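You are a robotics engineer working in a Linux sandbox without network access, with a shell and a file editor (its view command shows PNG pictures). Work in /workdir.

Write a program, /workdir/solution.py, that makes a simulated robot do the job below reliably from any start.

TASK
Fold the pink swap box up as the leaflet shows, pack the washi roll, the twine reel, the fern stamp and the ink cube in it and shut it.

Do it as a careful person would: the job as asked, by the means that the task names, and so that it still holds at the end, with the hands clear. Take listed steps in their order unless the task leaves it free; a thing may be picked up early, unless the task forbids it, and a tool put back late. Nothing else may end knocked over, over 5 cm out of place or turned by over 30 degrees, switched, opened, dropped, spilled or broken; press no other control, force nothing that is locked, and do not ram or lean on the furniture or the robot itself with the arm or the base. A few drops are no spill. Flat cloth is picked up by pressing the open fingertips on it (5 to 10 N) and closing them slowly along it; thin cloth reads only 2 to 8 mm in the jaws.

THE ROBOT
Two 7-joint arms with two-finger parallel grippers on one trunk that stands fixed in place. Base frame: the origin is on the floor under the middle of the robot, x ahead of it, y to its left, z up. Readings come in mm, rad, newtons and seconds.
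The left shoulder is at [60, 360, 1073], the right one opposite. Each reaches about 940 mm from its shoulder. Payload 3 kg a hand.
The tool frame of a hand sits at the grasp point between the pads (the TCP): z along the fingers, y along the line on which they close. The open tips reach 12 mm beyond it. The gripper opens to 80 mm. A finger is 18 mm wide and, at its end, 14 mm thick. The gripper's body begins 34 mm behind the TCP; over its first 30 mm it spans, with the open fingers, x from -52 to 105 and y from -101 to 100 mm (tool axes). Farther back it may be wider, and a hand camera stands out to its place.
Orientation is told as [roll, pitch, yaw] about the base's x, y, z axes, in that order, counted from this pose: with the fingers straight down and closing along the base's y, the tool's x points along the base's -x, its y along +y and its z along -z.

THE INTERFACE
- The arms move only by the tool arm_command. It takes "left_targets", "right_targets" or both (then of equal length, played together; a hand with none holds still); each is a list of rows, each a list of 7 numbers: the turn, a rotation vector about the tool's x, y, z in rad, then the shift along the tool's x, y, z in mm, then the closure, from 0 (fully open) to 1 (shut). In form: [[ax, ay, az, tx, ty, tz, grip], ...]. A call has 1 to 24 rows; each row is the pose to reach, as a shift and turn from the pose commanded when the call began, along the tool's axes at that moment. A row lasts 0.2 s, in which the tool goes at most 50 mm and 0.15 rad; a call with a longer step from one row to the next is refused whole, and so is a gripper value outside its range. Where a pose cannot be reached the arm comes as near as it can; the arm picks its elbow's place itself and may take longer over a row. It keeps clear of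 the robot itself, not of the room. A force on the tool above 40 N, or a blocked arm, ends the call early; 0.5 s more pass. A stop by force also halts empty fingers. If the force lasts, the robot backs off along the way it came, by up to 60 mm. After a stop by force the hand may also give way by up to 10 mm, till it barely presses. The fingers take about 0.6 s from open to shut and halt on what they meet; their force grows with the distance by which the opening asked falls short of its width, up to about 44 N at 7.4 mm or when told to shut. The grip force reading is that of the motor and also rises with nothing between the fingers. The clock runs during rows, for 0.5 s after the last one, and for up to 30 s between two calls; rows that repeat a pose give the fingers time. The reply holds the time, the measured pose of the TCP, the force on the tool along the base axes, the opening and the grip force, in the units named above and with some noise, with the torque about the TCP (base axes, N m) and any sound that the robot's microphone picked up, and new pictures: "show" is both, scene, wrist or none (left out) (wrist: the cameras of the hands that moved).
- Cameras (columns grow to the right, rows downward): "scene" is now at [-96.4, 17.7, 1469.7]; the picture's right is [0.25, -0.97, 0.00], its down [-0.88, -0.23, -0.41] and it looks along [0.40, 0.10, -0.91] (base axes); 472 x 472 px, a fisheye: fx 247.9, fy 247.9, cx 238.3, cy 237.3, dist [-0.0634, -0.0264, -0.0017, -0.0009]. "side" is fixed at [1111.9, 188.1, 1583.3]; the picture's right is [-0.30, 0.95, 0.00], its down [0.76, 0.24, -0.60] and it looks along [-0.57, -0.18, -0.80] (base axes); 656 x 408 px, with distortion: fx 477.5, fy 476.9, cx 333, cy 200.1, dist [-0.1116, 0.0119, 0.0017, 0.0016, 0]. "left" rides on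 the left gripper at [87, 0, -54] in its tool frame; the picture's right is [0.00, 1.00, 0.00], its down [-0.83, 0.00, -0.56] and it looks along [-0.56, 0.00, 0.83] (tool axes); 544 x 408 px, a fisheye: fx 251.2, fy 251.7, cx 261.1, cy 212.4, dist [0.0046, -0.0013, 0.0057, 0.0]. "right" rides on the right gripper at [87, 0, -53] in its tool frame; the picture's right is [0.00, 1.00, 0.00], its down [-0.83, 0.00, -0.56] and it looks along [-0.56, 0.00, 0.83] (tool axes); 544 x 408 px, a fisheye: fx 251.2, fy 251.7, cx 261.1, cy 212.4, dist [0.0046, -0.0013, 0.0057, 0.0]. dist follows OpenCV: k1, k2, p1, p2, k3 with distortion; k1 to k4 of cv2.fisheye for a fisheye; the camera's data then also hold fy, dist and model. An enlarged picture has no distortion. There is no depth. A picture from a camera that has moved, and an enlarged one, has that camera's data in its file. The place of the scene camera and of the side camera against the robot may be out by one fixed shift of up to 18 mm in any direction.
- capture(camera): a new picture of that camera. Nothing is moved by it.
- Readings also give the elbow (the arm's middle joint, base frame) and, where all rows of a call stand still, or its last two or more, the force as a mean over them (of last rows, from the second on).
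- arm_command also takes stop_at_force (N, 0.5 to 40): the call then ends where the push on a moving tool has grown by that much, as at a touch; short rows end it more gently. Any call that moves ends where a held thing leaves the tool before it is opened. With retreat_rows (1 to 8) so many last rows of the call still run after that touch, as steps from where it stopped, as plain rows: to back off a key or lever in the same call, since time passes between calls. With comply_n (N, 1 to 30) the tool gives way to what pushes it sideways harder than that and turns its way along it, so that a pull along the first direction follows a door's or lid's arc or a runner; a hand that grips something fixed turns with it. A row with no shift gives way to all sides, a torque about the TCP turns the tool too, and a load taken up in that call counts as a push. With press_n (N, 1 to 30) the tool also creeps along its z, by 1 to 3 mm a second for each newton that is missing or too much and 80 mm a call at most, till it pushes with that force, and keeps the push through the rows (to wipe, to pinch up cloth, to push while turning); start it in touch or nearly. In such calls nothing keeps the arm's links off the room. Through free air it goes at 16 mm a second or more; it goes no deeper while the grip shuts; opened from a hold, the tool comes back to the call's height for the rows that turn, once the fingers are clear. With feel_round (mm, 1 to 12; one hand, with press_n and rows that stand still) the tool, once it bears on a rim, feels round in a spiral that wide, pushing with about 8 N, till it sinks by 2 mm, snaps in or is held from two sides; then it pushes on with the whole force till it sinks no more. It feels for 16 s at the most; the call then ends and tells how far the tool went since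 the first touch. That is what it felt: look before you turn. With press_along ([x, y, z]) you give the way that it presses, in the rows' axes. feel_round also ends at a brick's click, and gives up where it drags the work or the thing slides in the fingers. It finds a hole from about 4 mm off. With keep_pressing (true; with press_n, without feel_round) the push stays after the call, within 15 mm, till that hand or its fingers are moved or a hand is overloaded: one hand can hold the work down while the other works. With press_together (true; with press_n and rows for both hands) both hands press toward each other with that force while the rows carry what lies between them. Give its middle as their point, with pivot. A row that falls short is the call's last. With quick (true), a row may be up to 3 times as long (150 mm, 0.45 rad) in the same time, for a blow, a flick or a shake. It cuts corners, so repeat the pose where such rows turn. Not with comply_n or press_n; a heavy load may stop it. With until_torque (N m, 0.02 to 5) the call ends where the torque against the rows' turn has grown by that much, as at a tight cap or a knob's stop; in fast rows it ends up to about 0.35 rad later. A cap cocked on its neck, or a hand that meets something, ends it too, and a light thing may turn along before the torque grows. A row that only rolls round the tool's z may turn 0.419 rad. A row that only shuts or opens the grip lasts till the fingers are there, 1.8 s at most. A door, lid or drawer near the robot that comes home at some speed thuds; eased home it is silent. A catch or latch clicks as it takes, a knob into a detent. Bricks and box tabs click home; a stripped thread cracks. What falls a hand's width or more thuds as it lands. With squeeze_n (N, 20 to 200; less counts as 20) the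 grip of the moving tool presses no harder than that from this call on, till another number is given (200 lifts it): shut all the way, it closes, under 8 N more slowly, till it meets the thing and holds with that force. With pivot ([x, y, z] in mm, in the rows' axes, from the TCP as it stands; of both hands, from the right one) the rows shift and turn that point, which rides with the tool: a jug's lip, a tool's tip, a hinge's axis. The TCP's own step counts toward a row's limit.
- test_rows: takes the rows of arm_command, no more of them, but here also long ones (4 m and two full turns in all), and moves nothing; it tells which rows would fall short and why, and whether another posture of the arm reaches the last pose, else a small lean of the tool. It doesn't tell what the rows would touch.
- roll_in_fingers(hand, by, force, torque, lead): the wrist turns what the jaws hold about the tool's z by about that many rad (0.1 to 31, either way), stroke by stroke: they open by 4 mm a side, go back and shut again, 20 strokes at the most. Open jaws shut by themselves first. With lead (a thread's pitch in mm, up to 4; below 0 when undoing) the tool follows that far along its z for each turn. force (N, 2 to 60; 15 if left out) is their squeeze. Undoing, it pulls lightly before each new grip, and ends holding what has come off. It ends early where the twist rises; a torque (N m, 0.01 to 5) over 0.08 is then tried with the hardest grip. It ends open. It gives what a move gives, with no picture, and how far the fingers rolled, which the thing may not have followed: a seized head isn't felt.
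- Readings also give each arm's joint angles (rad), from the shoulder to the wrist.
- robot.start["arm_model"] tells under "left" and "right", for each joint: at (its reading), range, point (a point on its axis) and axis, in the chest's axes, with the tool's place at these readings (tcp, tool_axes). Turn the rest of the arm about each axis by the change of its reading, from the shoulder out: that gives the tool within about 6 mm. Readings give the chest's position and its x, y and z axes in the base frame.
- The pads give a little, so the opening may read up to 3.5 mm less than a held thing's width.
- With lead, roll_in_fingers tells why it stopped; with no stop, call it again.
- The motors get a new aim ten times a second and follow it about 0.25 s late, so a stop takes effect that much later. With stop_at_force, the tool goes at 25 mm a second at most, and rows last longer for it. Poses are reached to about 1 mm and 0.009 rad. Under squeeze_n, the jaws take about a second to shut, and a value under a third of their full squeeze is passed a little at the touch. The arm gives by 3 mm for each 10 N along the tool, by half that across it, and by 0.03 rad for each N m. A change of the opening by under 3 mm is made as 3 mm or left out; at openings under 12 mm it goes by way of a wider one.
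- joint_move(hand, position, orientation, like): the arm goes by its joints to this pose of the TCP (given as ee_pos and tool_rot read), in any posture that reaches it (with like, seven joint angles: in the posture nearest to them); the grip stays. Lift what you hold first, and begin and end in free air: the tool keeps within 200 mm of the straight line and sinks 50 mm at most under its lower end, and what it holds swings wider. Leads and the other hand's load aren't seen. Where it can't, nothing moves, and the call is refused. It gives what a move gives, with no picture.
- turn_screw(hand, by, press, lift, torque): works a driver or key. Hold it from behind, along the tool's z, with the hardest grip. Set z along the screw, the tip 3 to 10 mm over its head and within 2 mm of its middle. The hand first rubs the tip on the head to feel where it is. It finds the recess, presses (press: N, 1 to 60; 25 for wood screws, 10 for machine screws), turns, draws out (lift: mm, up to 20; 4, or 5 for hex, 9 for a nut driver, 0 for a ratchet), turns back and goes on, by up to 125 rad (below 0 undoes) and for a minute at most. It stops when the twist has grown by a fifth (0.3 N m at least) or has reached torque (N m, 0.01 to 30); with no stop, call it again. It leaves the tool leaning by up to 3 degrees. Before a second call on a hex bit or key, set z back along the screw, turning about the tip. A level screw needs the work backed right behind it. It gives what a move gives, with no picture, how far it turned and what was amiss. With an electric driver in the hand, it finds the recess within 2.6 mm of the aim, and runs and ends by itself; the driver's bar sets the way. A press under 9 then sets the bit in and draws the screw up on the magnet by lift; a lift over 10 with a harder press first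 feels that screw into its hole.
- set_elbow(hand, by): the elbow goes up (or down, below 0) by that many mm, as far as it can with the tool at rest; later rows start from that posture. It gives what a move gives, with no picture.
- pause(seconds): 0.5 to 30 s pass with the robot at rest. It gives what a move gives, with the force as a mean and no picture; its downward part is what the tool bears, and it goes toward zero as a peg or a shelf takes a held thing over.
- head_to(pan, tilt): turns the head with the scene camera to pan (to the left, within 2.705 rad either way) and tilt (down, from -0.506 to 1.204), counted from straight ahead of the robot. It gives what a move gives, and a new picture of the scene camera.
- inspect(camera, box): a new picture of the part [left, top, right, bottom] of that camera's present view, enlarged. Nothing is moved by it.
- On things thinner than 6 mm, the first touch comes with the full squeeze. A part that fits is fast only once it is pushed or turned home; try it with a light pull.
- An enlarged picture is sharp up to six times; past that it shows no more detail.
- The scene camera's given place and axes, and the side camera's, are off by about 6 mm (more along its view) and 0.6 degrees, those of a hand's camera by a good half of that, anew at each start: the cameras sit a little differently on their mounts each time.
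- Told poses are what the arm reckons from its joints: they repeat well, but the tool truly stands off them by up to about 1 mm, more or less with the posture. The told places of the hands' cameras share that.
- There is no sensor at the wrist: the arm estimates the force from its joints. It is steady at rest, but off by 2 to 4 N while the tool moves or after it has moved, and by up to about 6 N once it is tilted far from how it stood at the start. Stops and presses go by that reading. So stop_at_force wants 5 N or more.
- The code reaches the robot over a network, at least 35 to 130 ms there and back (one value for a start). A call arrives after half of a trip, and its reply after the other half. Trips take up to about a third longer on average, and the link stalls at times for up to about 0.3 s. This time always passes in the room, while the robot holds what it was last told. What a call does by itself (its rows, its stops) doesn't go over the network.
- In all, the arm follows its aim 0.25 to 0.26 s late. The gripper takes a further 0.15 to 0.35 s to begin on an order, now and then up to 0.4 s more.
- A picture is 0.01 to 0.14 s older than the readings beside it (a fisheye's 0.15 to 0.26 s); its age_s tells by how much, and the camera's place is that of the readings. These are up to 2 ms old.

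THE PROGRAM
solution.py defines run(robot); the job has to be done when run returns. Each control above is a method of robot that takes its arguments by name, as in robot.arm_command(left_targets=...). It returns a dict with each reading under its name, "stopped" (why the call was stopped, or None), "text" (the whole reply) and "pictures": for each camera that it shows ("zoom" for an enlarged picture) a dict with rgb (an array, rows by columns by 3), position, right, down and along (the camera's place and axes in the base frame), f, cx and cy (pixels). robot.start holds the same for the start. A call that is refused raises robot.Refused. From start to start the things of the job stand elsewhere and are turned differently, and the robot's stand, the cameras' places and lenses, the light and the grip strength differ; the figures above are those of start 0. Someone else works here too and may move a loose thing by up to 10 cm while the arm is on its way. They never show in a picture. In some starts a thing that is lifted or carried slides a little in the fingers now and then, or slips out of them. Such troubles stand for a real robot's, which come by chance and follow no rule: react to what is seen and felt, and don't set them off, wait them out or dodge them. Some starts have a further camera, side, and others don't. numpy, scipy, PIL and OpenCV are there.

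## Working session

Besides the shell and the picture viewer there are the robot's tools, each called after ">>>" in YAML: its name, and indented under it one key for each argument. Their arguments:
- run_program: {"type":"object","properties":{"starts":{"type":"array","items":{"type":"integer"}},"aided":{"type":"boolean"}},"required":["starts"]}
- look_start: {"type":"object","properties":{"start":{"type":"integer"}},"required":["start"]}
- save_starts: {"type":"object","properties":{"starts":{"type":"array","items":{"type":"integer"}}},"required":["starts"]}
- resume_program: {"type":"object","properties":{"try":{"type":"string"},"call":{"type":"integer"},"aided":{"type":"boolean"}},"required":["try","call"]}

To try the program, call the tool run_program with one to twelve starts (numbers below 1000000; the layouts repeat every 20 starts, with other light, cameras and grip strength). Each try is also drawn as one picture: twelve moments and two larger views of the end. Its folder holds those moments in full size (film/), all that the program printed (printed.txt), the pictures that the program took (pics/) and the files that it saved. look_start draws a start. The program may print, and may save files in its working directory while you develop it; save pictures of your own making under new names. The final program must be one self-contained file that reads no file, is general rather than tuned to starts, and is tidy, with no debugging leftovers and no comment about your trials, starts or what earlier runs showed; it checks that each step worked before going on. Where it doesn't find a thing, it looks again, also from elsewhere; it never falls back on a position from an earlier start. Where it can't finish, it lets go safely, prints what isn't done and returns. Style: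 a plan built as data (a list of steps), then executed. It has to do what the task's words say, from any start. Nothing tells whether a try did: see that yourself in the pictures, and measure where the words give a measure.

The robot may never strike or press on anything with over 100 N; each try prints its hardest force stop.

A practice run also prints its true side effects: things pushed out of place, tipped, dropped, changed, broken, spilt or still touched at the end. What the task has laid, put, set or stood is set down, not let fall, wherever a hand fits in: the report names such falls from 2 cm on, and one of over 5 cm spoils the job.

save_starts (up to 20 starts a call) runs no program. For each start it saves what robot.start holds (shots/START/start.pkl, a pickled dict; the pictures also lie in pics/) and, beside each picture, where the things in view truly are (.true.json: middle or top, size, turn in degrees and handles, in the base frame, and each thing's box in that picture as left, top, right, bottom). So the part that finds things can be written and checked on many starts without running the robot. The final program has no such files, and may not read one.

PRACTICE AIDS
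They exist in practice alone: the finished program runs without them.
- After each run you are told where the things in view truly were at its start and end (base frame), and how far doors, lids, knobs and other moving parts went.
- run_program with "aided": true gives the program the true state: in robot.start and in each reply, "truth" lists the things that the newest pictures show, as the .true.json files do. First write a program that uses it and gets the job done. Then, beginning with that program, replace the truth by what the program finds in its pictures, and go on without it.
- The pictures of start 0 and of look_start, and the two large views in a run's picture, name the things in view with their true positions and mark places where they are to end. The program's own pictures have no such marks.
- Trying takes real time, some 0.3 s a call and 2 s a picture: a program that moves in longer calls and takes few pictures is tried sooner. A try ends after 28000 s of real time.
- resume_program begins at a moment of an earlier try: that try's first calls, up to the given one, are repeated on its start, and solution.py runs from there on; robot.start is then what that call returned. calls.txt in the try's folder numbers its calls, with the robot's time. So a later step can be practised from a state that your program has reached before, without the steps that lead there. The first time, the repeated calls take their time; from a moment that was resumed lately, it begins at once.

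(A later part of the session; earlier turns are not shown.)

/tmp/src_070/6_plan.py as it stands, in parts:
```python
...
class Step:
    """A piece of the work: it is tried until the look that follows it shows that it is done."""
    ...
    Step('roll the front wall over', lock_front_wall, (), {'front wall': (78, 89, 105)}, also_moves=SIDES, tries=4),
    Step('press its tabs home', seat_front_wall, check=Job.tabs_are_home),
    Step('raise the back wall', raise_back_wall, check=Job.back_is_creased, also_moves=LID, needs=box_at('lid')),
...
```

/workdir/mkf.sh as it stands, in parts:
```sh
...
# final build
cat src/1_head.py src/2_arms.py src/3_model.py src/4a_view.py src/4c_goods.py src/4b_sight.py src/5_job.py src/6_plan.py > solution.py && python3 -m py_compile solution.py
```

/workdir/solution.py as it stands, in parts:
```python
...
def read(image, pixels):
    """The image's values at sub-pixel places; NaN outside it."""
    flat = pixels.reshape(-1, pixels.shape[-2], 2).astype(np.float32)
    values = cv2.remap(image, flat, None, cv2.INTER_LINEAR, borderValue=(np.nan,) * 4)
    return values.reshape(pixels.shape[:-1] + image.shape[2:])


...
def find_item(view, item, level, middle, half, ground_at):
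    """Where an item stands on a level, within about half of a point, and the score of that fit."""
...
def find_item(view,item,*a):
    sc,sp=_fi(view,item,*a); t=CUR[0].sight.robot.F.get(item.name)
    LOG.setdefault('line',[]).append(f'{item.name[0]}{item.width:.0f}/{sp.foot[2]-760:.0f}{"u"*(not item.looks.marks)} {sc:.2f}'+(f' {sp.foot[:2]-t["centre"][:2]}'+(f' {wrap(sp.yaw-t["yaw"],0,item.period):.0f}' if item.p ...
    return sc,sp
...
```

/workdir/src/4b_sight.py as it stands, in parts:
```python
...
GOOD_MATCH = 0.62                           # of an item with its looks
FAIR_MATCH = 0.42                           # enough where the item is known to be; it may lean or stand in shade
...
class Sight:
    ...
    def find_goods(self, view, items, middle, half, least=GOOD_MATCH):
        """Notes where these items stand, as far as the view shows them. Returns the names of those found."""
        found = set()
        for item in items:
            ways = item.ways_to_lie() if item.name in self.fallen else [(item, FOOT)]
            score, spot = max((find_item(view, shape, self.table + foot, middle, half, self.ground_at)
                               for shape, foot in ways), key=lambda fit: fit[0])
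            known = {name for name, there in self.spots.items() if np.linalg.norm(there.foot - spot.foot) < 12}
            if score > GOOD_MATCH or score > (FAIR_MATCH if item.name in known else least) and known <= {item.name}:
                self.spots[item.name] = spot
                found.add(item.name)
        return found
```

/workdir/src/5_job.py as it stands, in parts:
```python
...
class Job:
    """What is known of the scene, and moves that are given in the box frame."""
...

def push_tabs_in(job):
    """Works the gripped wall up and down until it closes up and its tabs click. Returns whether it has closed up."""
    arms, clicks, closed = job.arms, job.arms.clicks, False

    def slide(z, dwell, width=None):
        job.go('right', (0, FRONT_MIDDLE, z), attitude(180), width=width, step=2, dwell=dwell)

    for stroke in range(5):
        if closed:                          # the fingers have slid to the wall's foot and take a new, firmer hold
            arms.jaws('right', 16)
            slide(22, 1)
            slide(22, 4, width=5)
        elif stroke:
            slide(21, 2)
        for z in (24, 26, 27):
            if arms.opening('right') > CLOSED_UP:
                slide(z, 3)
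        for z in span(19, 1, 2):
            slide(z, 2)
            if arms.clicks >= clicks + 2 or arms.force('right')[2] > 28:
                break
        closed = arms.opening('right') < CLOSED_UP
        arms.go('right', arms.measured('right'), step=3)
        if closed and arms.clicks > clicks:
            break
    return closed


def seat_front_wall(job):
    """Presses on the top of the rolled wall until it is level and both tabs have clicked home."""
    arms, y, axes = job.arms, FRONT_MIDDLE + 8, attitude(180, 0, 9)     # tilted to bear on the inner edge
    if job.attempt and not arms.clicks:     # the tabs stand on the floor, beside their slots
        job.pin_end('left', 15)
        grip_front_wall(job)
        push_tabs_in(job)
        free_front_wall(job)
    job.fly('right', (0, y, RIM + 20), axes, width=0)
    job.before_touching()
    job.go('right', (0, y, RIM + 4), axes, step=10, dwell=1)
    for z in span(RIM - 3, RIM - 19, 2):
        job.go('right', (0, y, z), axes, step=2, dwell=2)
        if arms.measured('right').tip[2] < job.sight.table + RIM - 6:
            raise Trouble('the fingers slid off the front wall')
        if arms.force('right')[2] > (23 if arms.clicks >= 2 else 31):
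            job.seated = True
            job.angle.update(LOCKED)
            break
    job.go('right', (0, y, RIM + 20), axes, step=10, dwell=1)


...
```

```bash
cd /workdir; python3 - <<'EOF'
p='src/5_job.py'; s=open(p).read()
o=open('/tmp/src_070/5_job.py').read()
a,b="def push_tabs_in(job):","def seat_front_wall(job):"
s=s[:s.index(a)]+o[o.index(a):o.index(b)]+s[s.index(b):]
s=s.replace("""    if job.attempt and not arms.clicks:     # the tabs stand on the floor, beside their slots
""","""    if job.attempt and not arms.clicks:     # the tabs stand beside their slots
""")
open(p,'w').write(s)
p='src/6_plan.py'; s=open(p).read()
s=s.replace("Step('press its tabs home', seat_front_wall, check=Job.tabs_are_home),","Step('press its tabs home', seat_front_wall, check=Job.tabs_are_home, tries=5),")
open(p,'w').write(s)
p='src/4b_sight.py'; s=open(p).read()
old=s[s.index("            score, spot = max((find_item(view, shape"):s.index("        return found")]
new='''            fits = [find_item(view, shape, self.table + foot, middle, half, self.ground_at) for shape, foot in ways]
            last_shape = self.spots[item.name].shape if item.name in self.spots else item
            for score, spot in sorted(fits, key=lambda fit: -fit[0]):
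                known = {name for name, there in self.spots.items() if np.linalg.norm(there.foot - spot.foot) < 12}
                likely = spot.shape == last_shape and known <= {item.name}
                if score > GOOD_MATCH or likely and score > (FAIR_MATCH if known else least):
                    self.spots[item.name] = spot
                    found.add(item.name)
                    break
'''
s=s.replace(old,new)
open(p,'w').write(s)
EOF
./mkf.sh; awk 'length>120' solution.py; python3 -m pyflakes solution.py 2>/dev/null; diff /tmp/solution_070.py solution.py | grep -c '^[<>]'; ./mkd.sh; cat src/dev_quiet.py | head -5
```

```text
163
import builtins as _b
def print(*a,**k):
    with open('log.txt','a') as f: _b.print(*a,file=f)
    if str(a[0]).startswith(('Trouble','Not done','The box','Cannot')): _b.print(*a)
```

>>> run_program:
  starts: [42642,108268,1007]

```text
start 42642: the program ran to its end; ended at 1072 s after 632 calls; force stops 0; side effects: none; picture: runs/080_start42642/film.png
truly, at the start (base frame, mm): pink swap box middle [637.0, 154.0, 761.0], turned -6.0 degrees; washi roll middle [589.0, -65.0, 774.0], turned -3.0 degrees; pink swap box inside top [637.0, 155.0, 763.0], turned -6.0 degrees; twine reel middle [669.0, -69.0, 779.0], turned -3.0 degrees; fern stamp middle [585.0, -145.0, 775.0], turned 1.0 degrees; ink cube middle [665.0, -149.0, 774.0], turned -8.0 degrees; pink swap box left back ear middle [553.0, 263.0, 761.0], turned to 0.0 degrees (shut 90.0, open 0.0); pink swap box left side middle [542.0, 164.0, 761.0], turned to 0.0 degrees (shut 90.0, open 0.0); pink swap box back wall middle [648.0, 254.0, 761.0], turned to -0.0 degrees (shut 90.0, open 0.0); cream goods tray middle [627.0, -107.0,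 766.0], turned -3.0 degrees; pink swap box left lid wing middle [573.0, 361.0, 761.0], turned to 0.0 degrees (shut 90.0, open 0.0); pink swap box lid middle [658.0, 349.0, 761.0], turned to 0.0 degrees (shut 90.0, open 0.0); pink swap box left front ear middle [531.0, 61.0, 761.0], turned to -0.0 degrees (shut 90.0, open 0.0); pink swap box right back ear middle [743.0, 243.0, 761.0], turned to 0.0 degrees (shut 90.0, open 0.0); pink swap box front wall middle [627.0, 53.0, 761.0], turned to -0.0 degrees (shut 90.0, open 0.0); pink swap box right side middle [732.0, 143.0, 761.0], turned to 0.0 degrees (shut 90.0, open 0.0)
truly, at the end (base frame, mm): pink swap box middle [585.0, 146.0, 761.0], turned -4.0 degrees; washi roll middle [560.0, 185.0, 773.0], turned 57.0 degrees; pink swap box inside top [585.0, 148.0, 763.0], turned -4.0 degrees; twine reel middle [618.0, 181.0, 778.0], turned -72.0 degrees; fern stamp middle [612.0, 120.0, 774.0], turned -3.0 degrees; ink cube middle [554.0, 123.0, 773.0], turned -94.0 degrees; pink swap box wall top middle [581.0, 70.0, 804.0], turned to 91.3 degrees (shut 90.0, open 0.0); pink swap box front wall middle [580.0, 67.0, 783.0], turned to 89.3 degrees (shut 90.0, open 0.0); pink swap box inner wall middle [581.0, 74.0, 783.0], turned to 87.8 degrees (shut 90.0, open 0.0); pink swap box right front ear middle [628.0, 67.0, 783.0], turned to 89.5 degrees (shut 90.0, open 0.0); pink swap box left front ear middle [534.0, 73.0, 783.0], turned to 89.5 degrees (shut 90.0, open 0.0); pink swap box lid flap middle [581.0, 80.0, 781.0], turned to 96.4 degrees (shut 90.0, open 0.0); cream goods tray middle [627.0, -108.0, 766.0], turned -3.0 degrees; pink swap box lid middle [586.0, 151.0, 801.0], turned to 92.1 degrees (shut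 90.0, open 0.0); pink swap box back wall middle [590.0, 225.0, 783.0], turned to 90.6 degrees (shut 90.0, open 0.0); pink swap box left back ear middle [540.0, 225.0, 783.0], turned to 90.0 degrees (shut 90.0, open 0.0)
truly, parts that move: pink swap box left back ear turns from 90 (shut) to 0 (open) degrees: 0 at the start, -12 to 150.2 on the way, 90 at the end; pink swap box left side turns from 90 (shut) to 0 (open) degrees: 0 at the start, 0 to 140.1 on the way, 89.4 at the end; pink swap box back wall turns from 90 (shut) to 0 (open) degrees: -0 at the start, -1 to 90.6 on the way, 90.6 at the end; pink swap box left lid wing turns from 90 (shut) to 0 (open) degrees: 0 at the start, 0 to 106.9 on the way, 87.4 at the end; pink swap box lid turns from 90 (shut) to 0 (open) degrees: 0 at the start, -0.4 to 92.1 on the way, 92.1 at the end; pink swap box left front ear turns from 90 (shut) to 0 (open) degrees: -0 at the start, -12.1 to 150.2 on the way, 89.5 at the end; pink swap box right back ear turns from 90 (shut) to 0 (open) degrees: 0 at the start, -13.9 to 152.5 on the way, 90 at the end; pink swap box front wall turns from 90 (shut) to 0 (open) degrees: -0 at the start, -0 to 90.7 on the way, 89.3 at the end
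The box is folded, packed and shut.

start 108268: the program ran to its end; ended at 1091 s after 652 calls; force stops 0; side effects: none; picture: runs/080_start108268/film.png
truly, at the start (base frame, mm): pink swap box middle [650.0, 86.0, 761.0], turned -2.0 degrees; washi roll middle [677.0, -186.0, 774.0], turned -105.0 degrees; pink swap box inside top [650.0, 88.0, 763.0], turned -2.0 degrees; twine reel middle [657.0, -263.0, 779.0], turned -105.0 degrees; fern stamp middle [600.0, -166.0, 775.0], turned -101.0 degrees; ink cube middle [580.0, -243.0, 774.0], turned -110.0 degrees; pink swap box back wall middle [654.0, 187.0, 761.0], turned to -0.0 degrees (shut 90.0, open 0.0); pink swap box left back ear middle [559.0, 190.0, 761.0], turned to 0.0 degrees (shut 90.0, open 0.0); pink swap box left side middle [555.0, 90.0, 761.0], turned to 0.0 degrees (shut 90.0, open 0.0); pink swap box right back ear middle [749.0, 183.0, 761.0], turned to 0.0 degrees (shut 90.0, open 0.0); pink swap box right side middle [746.0, 83.0, 761.0], turned to 0.0 degrees (shut 90.0, open 0.0); box leaflet middle [865.0, 250.0, 883.0], turned -90.0 degrees; pink swap box lid middle [658.0, 283.0, 761.0], turned to 0.0 degrees (shut 90.0, open 0.0); pink swap box front wall middle [646.0, -14.0, 761.0], turned to -0.0 degrees (shut 90.0, open 0.0); cream goods tray middle [629.0, -214.0, 766.0], turned -105.0 degrees; pink swap box left lid wing middle [572.0, 289.0, 761.0], turned to 0.0 degrees (shut 90.0, open 0.0)
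truly, at the end (base frame, mm): pink swap box middle [586.0, 136.0, 761.0], turned -5.0 degrees; washi roll middle [559.0, 176.0, 773.0], turned -45.0 degrees; pink swap box inside top [586.0, 138.0, 763.0], turned -5.0 degrees; twine reel middle [619.0, 172.0, 778.0], turned -174.0 degrees; fern stamp middle [613.0, 107.0, 774.0], turned 177.0 degrees; ink cube middle [554.0, 116.0, 773.0], turned 175.0 degrees; pink swap box wall top middle [579.0, 61.0, 804.0], turned to 92.6 degrees (shut 90.0, open 0.0); pink swap box front wall middle [579.0, 57.0, 783.0], turned to 89.3 degrees (shut 90.0, open 0.0); pink swap box inner wall middle [580.0, 64.0, 783.0], turned to 86.4 degrees (shut 90.0, open 0.0); pink swap box left front ear middle [533.0, 64.0, 783.0], turned to 89.5 degrees (shut 90.0, open 0.0); pink swap box right front ear middle [626.0, 57.0, 783.0], turned to 89.5 degrees (shut 90.0, open 0.0); pink swap box lid flap middle [580.0, 72.0, 781.0], turned to 102.8 degrees (shut 90.0, open 0.0); pink swap box lid middle [586.0, 141.0, 801.0], turned to 92.4 degrees (shut 90.0, open 0.0); pink swap box back wall middle [592.0, 215.0, 783.0], turned to 90.6 degrees (shut 90.0, open 0.0); pink swap box right back ear middle [641.0, 208.0, 783.0], turned to 90.1 degrees (shut 90.0, open 0.0); pink swap box left back ear middle [542.0, 216.0, 783.0], turned to 90.1 degrees (shut 90.0, open 0.0)
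truly, parts that move: pink swap box back wall turns from 90 (shut) to 0 (open) degrees: -0 at the start, -1.1 to 90.6 on the way, 90.6 at the end; pink swap box left back ear turns from 90 (shut) to 0 (open) degrees: 0 at the start, -11.8 to 152.1 on the way, 90.1 at the end; pink swap box left side turns from 90 (shut) to 0 (open) degrees: 0 at the start, 0 to 140 on the way, 89.5 at the end; pink swap box right back ear turns from 90 (shut) to 0 (open) degrees: 0 at the start, -12.5 to 152.5 on the way, 90.1 at the end; pink swap box right side turns from 90 (shut) to 0 (open) degrees: 0 at the start, 0 to 140.4 on the way, 89.5 at the end; pink swap box lid turns from 90 (shut) to 0 (open) degrees: 0 at the start, -0.3 to 92.4 on the way, 92.4 at the end; pink swap box front wall turns from 90 (shut) to 0 (open) degrees: -0 at the start, -0 to 90.7 on the way, 89.3 at the end; pink swap box left lid wing turns from 90 (shut) to 0 (open) degrees: 0 at the start, 0 to 106.9 on the way, 87.4 at the end
The box is folded, packed and shut.

start 1007: the program ran to its end; ended at 1295 s after 772 calls; force stops 1, the hardest at 40 N; side effects: none; picture: runs/080_start1007/film.png
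truly, at the start (base frame, mm): pink swap box middle [541.0, 128.0, 761.0], turned 6.0 degrees; washi roll middle [585.0, -123.0, 774.0], turned -105.0 degrees; pink swap box inside top [541.0, 130.0, 763.0], turned 6.0 degrees; twine reel middle [564.0, -200.0, 779.0], turned -105.0 degrees; fern stamp middle [508.0, -102.0, 775.0], turned -101.0 degrees; ink cube middle [487.0, -179.0, 774.0], turned -110.0 degrees; box leaflet middle [757.0, 256.0, 883.0], turned -91.0 degrees; cream goods tray middle [536.0, -151.0, 766.0], turned -105.0 degrees; pink swap box right side middle [636.0, 138.0, 761.0], turned to 0.0 degrees (shut 90.0, open 0.0); pink swap box right back ear middle [626.0, 237.0, 761.0], turned to 0.0 degrees (shut 90.0, open 0.0); journal cover middle [782.0, -235.0, 799.0], turned to -0.0 degrees (shut 0.0, open 192.0); pink swap box back wall middle [531.0, 228.0, 761.0], turned to -0.0 degrees (shut 90.0, open 0.0); pink swap box right front ear middle [647.0, 36.0, 761.0], turned to -0.0 degrees (shut 90.0, open 0.0); brown junk journal middle [788.0, -242.0, 779.0], turned -102.0 degrees; pink swap box right lid wing middle [606.0, 335.0, 761.0], turned to 0.0 degrees (shut 90.0, open 0.0); pink swap box front wall middle [551.0, 28.0, 761.0], turned to -0.0 degrees (shut 90.0, open 0.0)
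truly, at the end (base frame, mm): pink swap box middle [522.0, 134.0, 761.0], turned -4.0 degrees; washi roll middle [496.0, 172.0, 773.0], turned -44.0 degrees; pink swap box inside top [522.0, 136.0, 763.0], turned -4.0 degrees; twine reel middle [556.0, 171.0, 778.0], turned -173.0 degrees; fern stamp middle [550.0, 107.0, 774.0], turned 178.0 degrees; ink cube middle [491.0, 112.0, 773.0], turned 176.0 degrees; pink swap box wall top middle [517.0, 58.0, 805.0], turned to 90.4 degrees (shut 90.0, open 0.0); pink swap box front wall middle [516.0, 55.0, 783.0], turned to 89.3 degrees (shut 90.0, open 0.0); pink swap box inner wall middle [517.0, 62.0, 783.0], turned to 88.6 degrees (shut 90.0, open 0.0); pink swap box right front ear middle [564.0, 55.0, 783.0], turned to 89.5 degrees (shut 90.0, open 0.0); pink swap box left front ear middle [470.0, 62.0, 783.0], turned to 89.5 degrees (shut 90.0, open 0.0); pink swap box lid flap middle [517.0, 70.0, 781.0], turned to 102.9 degrees (shut 90.0, open 0.0); cream goods tray middle [536.0, -151.0, 766.0], turned -105.0 degrees; pink swap box back wall middle [527.0, 213.0, 783.0], turned to 90.6 degrees (shut 90.0, open 0.0); pink swap box lid middle [522.0, 139.0, 801.0], turned to 92.4 degrees (shut 90.0, open 0.0); pink swap box right back ear middle [576.0, 206.0, 783.0], turned to 90.0 degrees (shut 90.0, open 0.0)
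truly, parts that move: pink swap box right side turns from 90 (shut) to 0 (open) degrees: 0 at the start, 0 to 140.8 on the way, 89.4 at the end; pink swap box right back ear turns from 90 (shut) to 0 (open) degrees: 0 at the start, -13.5 to 152.8 on the way, 90 at the end; journal cover turns from 0 (shut) to 192 (open) degrees: -0 at the start, -0 to -0 on the way, -0 at the end; pink swap box back wall turns from 90 (shut) to 0 (open) degrees: -0 at the start, -1.1 to 90.6 on the way, 90.6 at the end; pink swap box right front ear turns from 90 (shut) to 0 (open) degrees: -0 at the start, -13.5 to 151.2 on the way, 89.5 at the end; pink swap box right lid wing turns from 90 (shut) to 0 (open) degrees: 0 at the start, 0 to 100.3 on the way, 87.4 at the end; pink swap box front wall turns from 90 (shut) to 0 (open) degrees: -0 at the start, -0 to 90.7 on the way, 89.3 at the end; pink swap box inner wall turns from 90 (shut) to 0 (open) degrees: 0 at the start, 0 to 106.4 on the way, 88.6 at the end
Trouble in "roll the front wall over": stopped in row 4 (left hand): the force on the tool passed its limit at 40 N (the readings are from after the stop); the commanded pose is now the measured one
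Not done: shut the lid, tuck inside
```

```bash
cd /workdir; tail -32 runs/080_start1007/log.txt | cut -c1-220; echo; grep -n -B14 -A6 "passed its limit" runs/080_start1007/trace.txt | cut -c1-200
```

```text
907 slide the box into place
   v23 [484.5  59.9   0.5]  fit 0.89 2s back_wall=9 lid=5
   v24 [488.9  70.3   1.4]  fit 0.91 4s back_wall=10 lid=4 tuck=91 near_wing=56
971 pack the washi roll
971 slide the box into place
   v25 [520.1  59.3   0.2]  fit 0.87 3s back_wall=11 lid=4
   v26 goods 0 w45/3 0.90 -
   v27 goods 0 w45/3 0.86 -
   v28 [520.8  60.    0.2]  fit 0.88 1s 
1022 pack the twine reel
   v29 goods 0 t36/3u 0.87 -
   v30 goods 0 t36/3u 0.69 -
   v31 [520.8  60.    0.2]  fit 0.83 0s 
1050 pack the fern stamp
   v32 goods 0 f34/3 0.79 -
   v33 goods 0 f34/3 0.73 -
   v34 [521.   60.1   0.2]  fit 0.84 1s 
1080 pack the ink cube
   v35 goods 0 i33/3 0.84 -
   v36 goods 0 i33/3 0.71 -
   v37 [521.3  59.7   0.3]  fit 0.84 1s 
1110 slide the box into place
   v38 [519.  147.3   0.7]  fit 0.75 2s back_wall=11 lid=6
1130 press the front wall level again
   v39 [518.2 145.7   0.5]  fit 0.77 1s 
1156 bring the lid over, wings inside
   v40 [524.5 141.6  -3.4]  fit 0.67 4s back_wall=96 lid=55 far_wing=100 near_wing=95
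1210 shut the lid, tuck inside
   v41 [524.  136.   -4.1]  fit 0.77 2s back_wall=96 lid=83
   v42 [523.7 135.   -3.7]  fit 0.74 2s back_wall=96 lid=83
   v43 [523.6 134.3  -3.8]  fit 0.73 2s back_wall=96 lid=83
Not done: shut the lid, tuck inside

275-594.5 stand_back:966 l [ 11.6 103.7 145.5] F[-1.4  0.1  0.5] w59.9 q0.09,-0.10,0.01,2.66,0.72,0.69,-2.08 
276-595.6 stand_back:966 r [ -19.5 -170.3  149.8] F[ 0.3 -0.3  0.6] w40.3 q1.25,0.14,-0.47,2.34,0.11,0.67,-1.90 
277-596.6 stand_back:968 l [ 12.  103.5 149.6] F[ 0.8 -0.1  0.9] w59.9 q0.08,-0.12,0.01,2.66,0.72,0.70,-2.07 
278-598.2 stand_back:968 l [ 28.3 240.2 159.8] F[ 1.2 -0.5  0.7] w79.9 q-0.11,-0.12,-0.00,2.62,0.00,0.64,-1.71 
279-600.8 stand_back:968 r [   0.  -180.1  159.3] F[-0.4 -1.3  0.1] w79.9 q1.34,0.15,-0.61,2.30,0.14,0.72,-0.91 
280-609.4 lock_front_wall:1313 r [   0.3 -160.4  150.1] F[ 0.  -1.3  0.2] w79.9 q0.51,0.13,0.23,2.40,0.56,0.42,-2.88 
281-610.5 lock_front_wall:1313 r [  -0.3 -160.3  100.4] F[-1.5 -1.4  0.5] w79.9 q0.50,0.26,0.27,2.40,0.64,0.31,-2.96 
282-612.1 pin_end:958 l [ 12.5 102.5 150.2] F[-1.1 -2.7 -0.6] w59.9 q0.10,-0.12,-0.00,2.66,0.72,0.69,-2.08 
283-613.3 pin_end:958 l [ 12.7 102.9  60.8] F[-1.  -0.6 -0.1] w59.9 q0.12,0.15,0.02,2.62,0.98,0.52,-2.35 
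284-614.8 pin_end:958 l [ 12.1 102.1  11.9] F[-1.5  0.8 -1.2] w59.9 q0.10,0.32,0.06,2.56,1.12,0.46,-2.50 
285-616.2 pin_end:958 l [ 11.7 103.    7. ] F[ 1.3 -0.6  0.5] w59.9 q0.10,0.33,0.06,2.55,1.14,0.46,-2.52 stopped in row 5 (left hand): the force on the tool changed by as much
286-618.2 pin_end:958 l [ 11.8 102.9   6.6] F[-2.5 -1.6 15.2] w59.6 q0.09,0.33,0.07,2.55,1.14,0.46,-2.52 
287-620.6 lock_front_wall:1315 r [  -0.4 -100.    40.7] F[ 0.9 -1.2  0.9] w79.9 q0.29,0.57,0.58,2.23,0.98,0.09,-3.35 
288-624.6 lock_front_wall:1317 r [ -0.8 -46.2  40.5] F[-0.1 -2.3  0.2] w79.9 q0.47,0.62,0.46,2.11,0.91,0.11,-3.20 
289:625.9 lock_front_wall:1317 r [ -0.8 -54.5  38. ] F[-0.1 -2.3  0.2] w44.0 q0.64,0.57,0.27,2.12,0.76,0.18,-3.00 stopped in row 4 (left hand): the force on the tool passed its limit a
290-627.5 let_go:996 r [  0.4 -55.9  37.6] F[ 1.4 -1.8  0. ] w54.0 q0.64,0.57,0.27,2.12,0.76,0.18,-3.00 
291-629.1 let_go:997 r [  1.  -55.2 149.6] F[-0.5 -1.1  0.3] w54.0 q0.70,0.31,0.17,2.18,0.59,0.39,-2.78 
292-630.9 let_go:997 l [ 12.7 105.2 149.5] F[ 2.3  0.1 -1.1] w59.9 q0.09,-0.11,-0.01,2.65,0.71,0.70,-2.08 
293-632.4 stand_back:968 l [ 29.  240.1 160.2] F[ 0.3 -2.4  0.8] w79.9 q-0.10,-0.12,-0.02,2.62,-0.00,0.64,-1.71 
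294-636.0 stand_back:968 r [  -0.1 -179.5  159.5] F[ 0.8 -0.3 -0.9] w79.9 q0.94,0.13,-0.20,2.30,0.04,0.71,-0.84 
295-643.9 lock_front_wall:1313 r [  -0.5 -160.   150. ] F[ 0.1 -2.   0.7] w79.9 q0.55,0.14,0.21,2.40,0.55,0.42,-2.85 
```

```bash
cd /workdir; for r in 42642 108268; do grep -E "goods|pack|Trouble|shut|lid=" runs/080_start$r/log.txt | tail -22 | cut -c1-170; echo; done
```

```text
   v17 [544.9  90.3   0.4]  fit 0.98 2s back_wall=6 lid=6
   v18 [544.5  90.2   0.3]  fit 0.98 3s back_wall=8 lid=6 far_wing=56
   v19 [540.9  90.   -0.5]  fit 0.91 3s back_wall=9 lid=5 tuck=92
   v20 [544.4  95.6   0.3]  fit 0.92 4s back_wall=10 lid=4 tuck=90 near_wing=57
791 pack the washi roll
   v21 [583.2  83.    0.3]  fit 0.88 2s back_wall=11 lid=3
   v22 goods 0 w45/3 0.90 -
   v23 goods 0 w45/3 0.83 -
840 pack the twine reel
   v25 goods 0 t36/3u 0.84 -
   v26 goods 0 t36/3u 0.70 -
867 pack the fern stamp
   v28 goods 0 f34/3 0.85 -
   v29 goods 0 f34/3 0.75 -
898 pack the ink cube
   v31 goods 0 i33/3 0.84 -
   v32 goods 0 i33/3 0.71 -
   v34 [583.3 153.3   0.4]  fit 0.91 2s back_wall=10 lid=5
   v36 [587.3 150.6  -3.3]  fit 0.95 3s back_wall=89 lid=64 far_wing=93 near_wing=90
1033 shut the lid, tuck inside
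   v37 [586.6 146.2  -3.5]  fit 0.96 2s back_wall=90 lid=92
The box is folded, packed and shut.

   v18 [542.7  57.7   0. ]  fit 0.98 3s back_wall=7 lid=5
   v19 [543.5  58.1   0.4]  fit 0.98 3s back_wall=8 lid=5 far_wing=56
   v20 [537.3  57.   -1.2]  fit 0.92 3s back_wall=9 lid=4 tuck=97
   v21 [541.1  66.9  -0.3]  fit 0.94 4s back_wall=10 lid=3 tuck=92 near_wing=58
811 pack the washi roll
   v22 [583.4  59.2  -0.3]  fit 0.90 2s back_wall=10 lid=3
   v23 goods 0 w45/3 0.89 -
   v24 goods 0 w45/3 0.84 -
863 pack the twine reel
   v26 goods 0 t36/3u 0.87 -
   v27 goods 0 t36/3u 0.71 -
890 pack the fern stamp
   v29 goods 0 f34/3 0.79 -
   v30 goods 0 f34/3 0.77 -
922 pack the ink cube
   v32 goods 0 i33/3 0.82 -
   v33 goods 0 i33/3 0.68 -
   v35 [583.  146.4  -0.1]  fit 0.86 2s back_wall=11 lid=4
   v37 [586.3 142.8  -4.8]  fit 0.78 3s back_wall=90 lid=62 far_wing=93 near_wing=95
1052 shut the lid, tuck inside
   v38 [585.2 135.4  -4.7]  fit 0.91 2s back_wall=90 lid=93
The box is folded, packed and shut.
```

```bash
cd /workdir; grep -n -E "roll the|raise the front|press its|Trouble" -A3 runs/080_start1007/log.txt | cut -c1-200 | head -30; sed -n 243,274p runs/080_start1007/trace.txt | cut -c1-190; sed -n 296,325p runs/080_start1007/trace.txt | cut -c1-190; cat vl.py | head -40
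```

```text
22:405 raise the front wall
23-405 bring the front over the table's edge
24-   v12 [447.9 169.7  -1. ]  fit 0.96 1s 
25-   v13 [450.3 169.5  -1.3]  fit 0.90 4s front_wall=47 wall_top=50 inner_wall=1
26:478 roll the front wall over
27-   v14 [451.3 169.1  -1.1]  fit 0.81 3s front_wall=71 far_side=91 near_side=88
28-   v15 [451.5 171.5  -1.1]  fit 0.80 3s front_wall=70 far_side=91 near_side=88
29-   !! lock_front_wall 1317 ['stopped in row 4 (left hand): the force on the tool passed its limit a'] [0.09, 0.33, 0.06, 2.55, 1.14, 0.46, -2.52] [0.64, 0.57, 0.27, 2.12, 0.76, 0.18, -3.0]
30:Trouble in "roll the front wall over": stopped in row 4 (left hand): the force on the tool passed its limit at 40 N (the readings are from after the stop); the commanded pose is now the measured on
31-   v16 [451.9 178.   -1.3]  fit 0.81 3s front_wall=70 far_side=91 near_side=88
32-   v17 [452.2 179.2  -1.5]  fit 0.92 3s front_wall=87 far_side=90 near_side=88
33:698 press its tabs home
34-   v18 [451.8 178.5  -1.5]  fit 0.92 1s 
35-724 raise the back wall
36-724 slide the box into place
536.2 stand_back:968 l [ 12.  102.7 149.6] F[-1.5 -1.1  0.4] w59.9 q0.07,-0.12,0.03,2.66,0.72,0.70,-2.08 
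537.8 stand_back:968 l [ 29.9 240.9 159.8] F[ 0.8 -1.6  3. ] w79.9 q-0.12,-0.12,0.01,2.62,0.01,0.64,-1.71 
540.4 stand_back:968 r [  -0.5 -180.4  160. ] F[-0.7  0.3 -0.3] w79.5 q1.25,0.14,-0.52,2.31,0.10,0.71,-0.89 
548.5 lock_front_wall:1313 r [   0.4 -159.3  149.7] F[-0.3 -1.3  0.3] w79.5 q0.54,0.13,0.20,2.41,0.57,0.42,-2.88 
549.6 lock_front_wall:1313 r [   0.6 -159.9   99.7] F[ 1.4 -0.3  0.7] w79.5 q0.52,0.26,0.24,2.40,0.66,0.31,-2.98 
551.2 pin_end:958 l [ 12.2 102.6 150.7] F[-1.2  0.5  0.8] w59.9 q0.09,-0.12,0.01,2.65,0.71,0.70,-2.07 
552.4 pin_end:958 l [ 11.3 102.9  61. ] F[ 0.2 -0.1  0.1] w59.9 q0.11,0.15,0.03,2.62,0.96,0.53,-2.34 
553.9 pin_end:958 l [ 12.3 103.   12.3] F[-0.6 -0.1 -1.1] w59.9 q0.09,0.31,0.07,2.56,1.13,0.45,-2.50 
555.4 pin_end:958 l [ 13.1 103.2   7. ] F[ 1.3 -0.1  0.6] w59.9 q0.09,0.33,0.08,2.55,1.14,0.45,-2.51 stopped in row 5 (left hand): the force on the tool changed by as much
557.4 pin_end:958 l [ 13.2 103.2   6.6] F[ 0.3 -1.4 14.7] w59.9 q0.09,0.33,0.08,2.55,1.14,0.45,-2.52 
559.7 lock_front_wall:1315 r [  -0.9 -100.4   41. ] F[-1.3 -0.8  1. ] w79.5 q0.32,0.56,0.55,2.23,1.02,0.10,-3.38 
563.7 lock_front_wall:1317 r [ -1.2 -45.6  41. ] F[ 0.8 -3.9  1.5] w79.5 q0.50,0.60,0.43,2.11,0.93,0.13,-3.21 
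566.1 lock_front_wall:1317 r [ -0.7 -64.6  31.1] F[-0.5 -0.6  0.8] w31.8 q0.88,0.56,0.01,2.11,0.55,0.31,-2.74 
567.9 lock_front_wall:1317 r [ -1.3 -67.1  16.9] F[-0.1  0.1  1.3] w25.9 q1.05,0.61,-0.17,2.03,0.35,0.46,-2.52 
570.2 lock_front_wall:1320 r [ -1.2 -69.2  20.5] F[ 1.  -1.4  1. ] w20.0 q1.13,0.62,-0.26,2.00,0.29,0.56,-2.45 
571.5 lock_front_wall:1320 r [ -1.3 -71.1  21.3] F[ 1.4 -1.5  0.6] w17.0 q1.13,0.62,-0.26,2.00,0.29,0.56,-2.45 
572.9 lock_front_wall:1320 r [ -0.9 -72.4  21.8] F[ 0.6 -0.8  0.8] w14.1 q1.13,0.62,-0.26,2.00,0.29,0.56,-2.45 
574.3 lock_front_wall:1320 r [ -1.  -72.7  22.7] F[ 1.3  2.4 -0.5] w11.5 q1.13,0.61,-0.26,2.01,0.29,0.56,-2.45 
575.7 lock_front_wall:1320 r [ -1.1 -73.7  22.8] F[ 1.5  4.4 -0.2] w9.6 q1.13,0.61,-0.26,2.01,0.29,0.55,-2.45 
577.0 push_tabs_in:1336 r [ -1.  -73.7  22.7] F[-0.3  1.9  4.3] w9.6 q1.13,0.61,-0.26,2.01,0.29,0.55,-2.45 
578.2 push_tabs_in:1336 r [ -1.  -73.7  22.7] F[-1.7  0.3  8.8] w9.6 q1.13,0.61,-0.26,2.01,0.29,0.55,-2.45 
579.4 push_tabs_in:1336 r [ -1.  -73.7  22.7] F[-3.1 -1.4 13.4] w9.6 q1.13,0.61,-0.26,2.01,0.29,0.55,-2.45 
580.6 push_tabs_in:1336 r [ -1.  -73.7  22.7] F[-4.4 -3.  17.8] w9.6 q1.13,0.61,-0.26,2.01,0.29,0.55,-2.45 
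581.7 push_tabs_in:1336 r [ -0.9 -73.6  22.6] F[-5.3 -3.8 21.5] w9.6 q1.13,0.61,-0.26,2.01,0.29,0.55,-2.45 
582.9 push_tabs_in:1336 r [ -0.9 -73.3  22.5] F[-6.8 -5.4 26.3] w9.6 q1.13,0.61,-0.26,2.01,0.29,0.55,-2.45 
584.1 push_tabs_in:1336 r [ -0.3 -73.3  20.9] F[-5.3 -5.2 27.3] w9.6 q1.13,0.61,-0.25,2.01,0.29,0.54,-2.45 
585.3 push_tabs_in:1336 r [  0.  -73.2  19.5] F[-5.3 -5.6 27.8] w9.6 q1.12,0.62,-0.25,2.01,0.29,0.54,-2.45 
586.4 push_tabs_in:1336 r [  0.3 -73.1  17.5] F[-5.6 -6.  29.7] w9.6 q1.12,0.62,-0.25,2.01,0.29,0.53,-2.45 
588.0 push_tabs_in:1340 r [  0.  -73.3  18.3] F[ 2.8 -1.9  0.7] w9.6 q1.12,0.62,-0.25,2.01,0.28,0.53,-2.44 
589.8 lock_front_wall:1323 r [ -0.5 -73.1  18.3] F[ 0.8 -2.   0.9] w40.3 q1.13,0.62,-0.25,2.01,0.28,0.53,-2.44 
591.0 lock_front_wall:1324 r [ -0.5 -72.8  70.8] F[ 1.7 -0.8  0.3] w40.3 q1.17,0.51,-0.31,2.03,0.25,0.62,-2.41 
592.7 lock_front_wall:1325 r [ -20.4 -169.9   99.6] F[-0.6 -1.4 -0.4] w40.3 q1.23,0.26,-0.44,2.35,0.22,0.56,-1.98 
645.1 lock_front_wall:1313 r [  -0.1 -160.3  100.5] F[-0.1 -1.5  0.2] w79.9 q0.53,0.26,0.25,2.39,0.63,0.31,-2.94 
646.8 pin_end:958 l [ 12.  101.9 149.8] F[ 1.5 -1.4 -0.7] w59.9 q0.10,-0.11,-0.03,2.65,0.70,0.71,-2.08 
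648.0 pin_end:958 l [ 11.6 102.3  61.3] F[ 0.9 -0.1 -0.7] w59.9 q0.12,0.15,-0.01,2.61,0.96,0.55,-2.34 
649.5 pin_end:958 l [ 12.2 103.5  12.2] F[ 0.5 -2.5  0.2] w59.9 q0.10,0.31,0.04,2.56,1.13,0.47,-2.52 
651.0 pin_end:958 l [ 12.2 103.7   7.1] F[ 0.2 -0.3  1.2] w59.9 q0.10,0.33,0.04,2.55,1.14,0.46,-2.54 stopped in row 5 (left hand): the force on the tool changed by as much
652.9 pin_end:958 l [ 12.3 103.7   6.7] F[-2.6 -1.8 14.9] w59.9 q0.10,0.33,0.04,2.55,1.14,0.46,-2.54 
655.3 lock_front_wall:1315 r [  -0.6 -101.    39.7] F[ 0.3 -1.7  1.4] w79.9 q0.30,0.58,0.57,2.22,0.97,0.08,-3.33 
659.3 lock_front_wall:1317 r [ -0.6 -46.4  39.7] F[ 0.1 -1.1 -0.6] w79.9 q0.50,0.62,0.45,2.09,0.88,0.11,-3.17 
661.7 lock_front_wall:1317 r [ -0.5 -64.6  30. ] F[ 0.5 -0.9  1.4] w32.6 q0.89,0.57,0.01,2.09,0.52,0.31,-2.71 
663.5 lock_front_wall:1317 r [ -0.7 -67.1  15.1] F[1.5 0.6 0.7] w25.5 q1.05,0.63,-0.17,2.01,0.34,0.47,-2.49 
665.2 lock_front_wall:1320 r [ -0.9 -70.   19.8] F[ 1.7 -0.8  0. ] w22.6 q1.14,0.64,-0.26,1.97,0.28,0.57,-2.42 
666.6 lock_front_wall:1320 r [ -0.5 -71.6  20.1] F[ 1.6 -1.1  0. ] w18.5 q1.14,0.64,-0.26,1.97,0.28,0.57,-2.43 
668.0 lock_front_wall:1320 r [ -0.6 -72.9  20.1] F[ 1.6 -1.2  0.3] w15.5 q1.13,0.63,-0.26,1.98,0.28,0.57,-2.43 
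669.4 lock_front_wall:1320 r [ -0.7 -74.1  21.7] F[1.  1.2 0.2] w12.6 q1.13,0.63,-0.26,1.98,0.28,0.56,-2.43 
670.8 lock_front_wall:1320 r [ -0.7 -74.8  21.4] F[0.8 3.9 0.3] w9.6 q1.13,0.63,-0.26,1.99,0.28,0.56,-2.43 
672.1 push_tabs_in:1336 r [ -0.7 -74.7  21.2] F[-1.1  0.5  5.9] w9.6 q1.13,0.63,-0.26,1.99,0.28,0.56,-2.43 
673.3 push_tabs_in:1336 r [ -0.7 -74.7  21.2] F[-2.4 -1.1 10.4] w9.6 q1.13,0.63,-0.25,1.99,0.28,0.56,-2.43 
674.5 push_tabs_in:1336 r [ -0.2 -74.8  19.6] F[-1.6 -1.1 10.9] w9.6 q1.13,0.63,-0.25,1.98,0.28,0.55,-2.43 
675.7 push_tabs_in:1336 r [ -0.1 -74.4  18.3] F[-0.2 -0.3 11.5] w9.6 q1.13,0.63,-0.25,1.98,0.28,0.55,-2.43 
676.8 push_tabs_in:1336 r [  0.3 -74.5  16.2] F[ 0.1 -0.3 11.6] w9.6 q1.13,0.64,-0.25,1.98,0.28,0.55,-2.43 
678.0 push_tabs_in:1336 r [  0.5 -74.5  13.9] F[-0.3 -0.7 11.2] w9.6 q1.12,0.64,-0.25,1.98,0.28,0.55,-2.43 
679.2 push_tabs_in:1336 r [  0.8 -74.6  12.5] F[-0.6 -0.7 11.1] w9.6 q1.12,0.65,-0.24,1.98,0.28,0.54,-2.43 
680.4 push_tabs_in:1336 r [  1.1 -74.5   9.8] F[-0.2 -0.  10.7] w9.6 q1.12,0.65,-0.24,1.98,0.28,0.54,-2.43 
681.5 push_tabs_in:1336 r [  1.  -74.6   8.7] F[ 1.2  0.6 11. ] w9.6 q1.12,0.66,-0.24,1.98,0.28,0.53,-2.43 
682.7 push_tabs_in:1336 r [  0.8 -74.6   6.3] F[ 0.8  0.9 10. ] w9.6 q1.12,0.66,-0.24,1.97,0.28,0.53,-2.43 
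683.7 push_tabs_in:1340 r [  0.8 -74.6   6.3] F[1.6 1.2 1.2] w9.6 q1.12,0.66,-0.24,1.98,0.28,0.53,-2.43 
685.5 lock_front_wall:1323 r [  0.3 -74.7   5.8] F[ 0.5 -1.9 -0.4] w40.3 q1.12,0.66,-0.24,1.98,0.28,0.53,-2.43 
686.8 lock_front_wall:1324 r [ -0.  -74.5  69.5] F[ 0.7 -0.4  1.5] w40.3 q1.16,0.53,-0.29,2.01,0.24,0.64,-2.40 
688.5 lock_front_wall:1325 r [ -19.8 -170.6   99.5] F[-0.1 -1.5  0.3] w40.3 q1.23,0.28,-0.43,2.33,0.21,0.57,-1.96 
690.3 stand_back:966 l [ 12.4 103.2 144.3] F[-0.9  0.9 -0.5] w59.9 q0.10,-0.10,-0.02,2.65,0.71,0.69,-2.10 
import pickle,glob,sys,time,numpy as np,os
from PIL import Image
exec(compile(''.join(open('/workdir/src/'+f).read() for f in('1_head.py','2_arms.py','3_model.py','4a_view.py')+('4c_goods.py','4b_sight.py')),'all','exec'))
np.set_printoptions(precision=1,suppress=True,linewidth=200)
TN={'pink swap box '+k:v for k,v in {'right side':'far side','left side':'near side','right back ear':'far back ear','left back ear':'near back ear','right front ear':'far front ear','left front ear':'near front ear','front wall':'front wall','wall top':'wall top','inner wall':'inner wall','back wall':'back wall','lid':'lid','lid flap':'tuck','right lid wing':'far wing','left lid wing':'near wing'}.items()}
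def load(run,n): return pickle.load(open(glob.glob(f'/workdir/runs/{run}*/v{n:02d}_*')[0],'rb'))
def mk(v,mounts=None):
    c=v['cam']; A=np.array([v[k] for k in('right','down','along')]).T@np.array([[0,1,0],[-.829,0,-.559],[-.559,0,.829]]); tool=v.get('tool') and Pose(*v['tool']) or (Pose(vec(*v['position'])-A@(87,0,-53.5),A) if c in HANDS else None)
    return View(v,c,tool,mounts[c] if mounts else np.zeros(6))
def draw(view,shape,k=3,crop=None):
    im=cv2.resize(np.nan_to_num(view.rgb).astype(np.uint8),None,fx=k,fy=k,interpolation=cv2.INTER_CUBIC); e=shape.edges(view)
    for p,a,b,c in zip(e.pixels,e.cut,e.skyline,e.cut_shown):
        if a or b: cv2.circle(im,tuple(np.round((p+.5)*k-.5).astype(int).tolist()),1,(0,255,0) if b else (0,255,255) if c else (255,255,0),-1)
    return im if crop is None else im[crop[1]*k:crop[3]*k,crop[0]*k:crop[2]*k]
def sheet(ims,k=3):
    ims=list(ims)
    while len(ims)%k: ims.append(ims[0]*0)
    Image.fromarray(np.vstack([np.hstack(ims[i:i+k]) for i in range(0,len(ims),k)])).save('/workdir/my/a.png')
```

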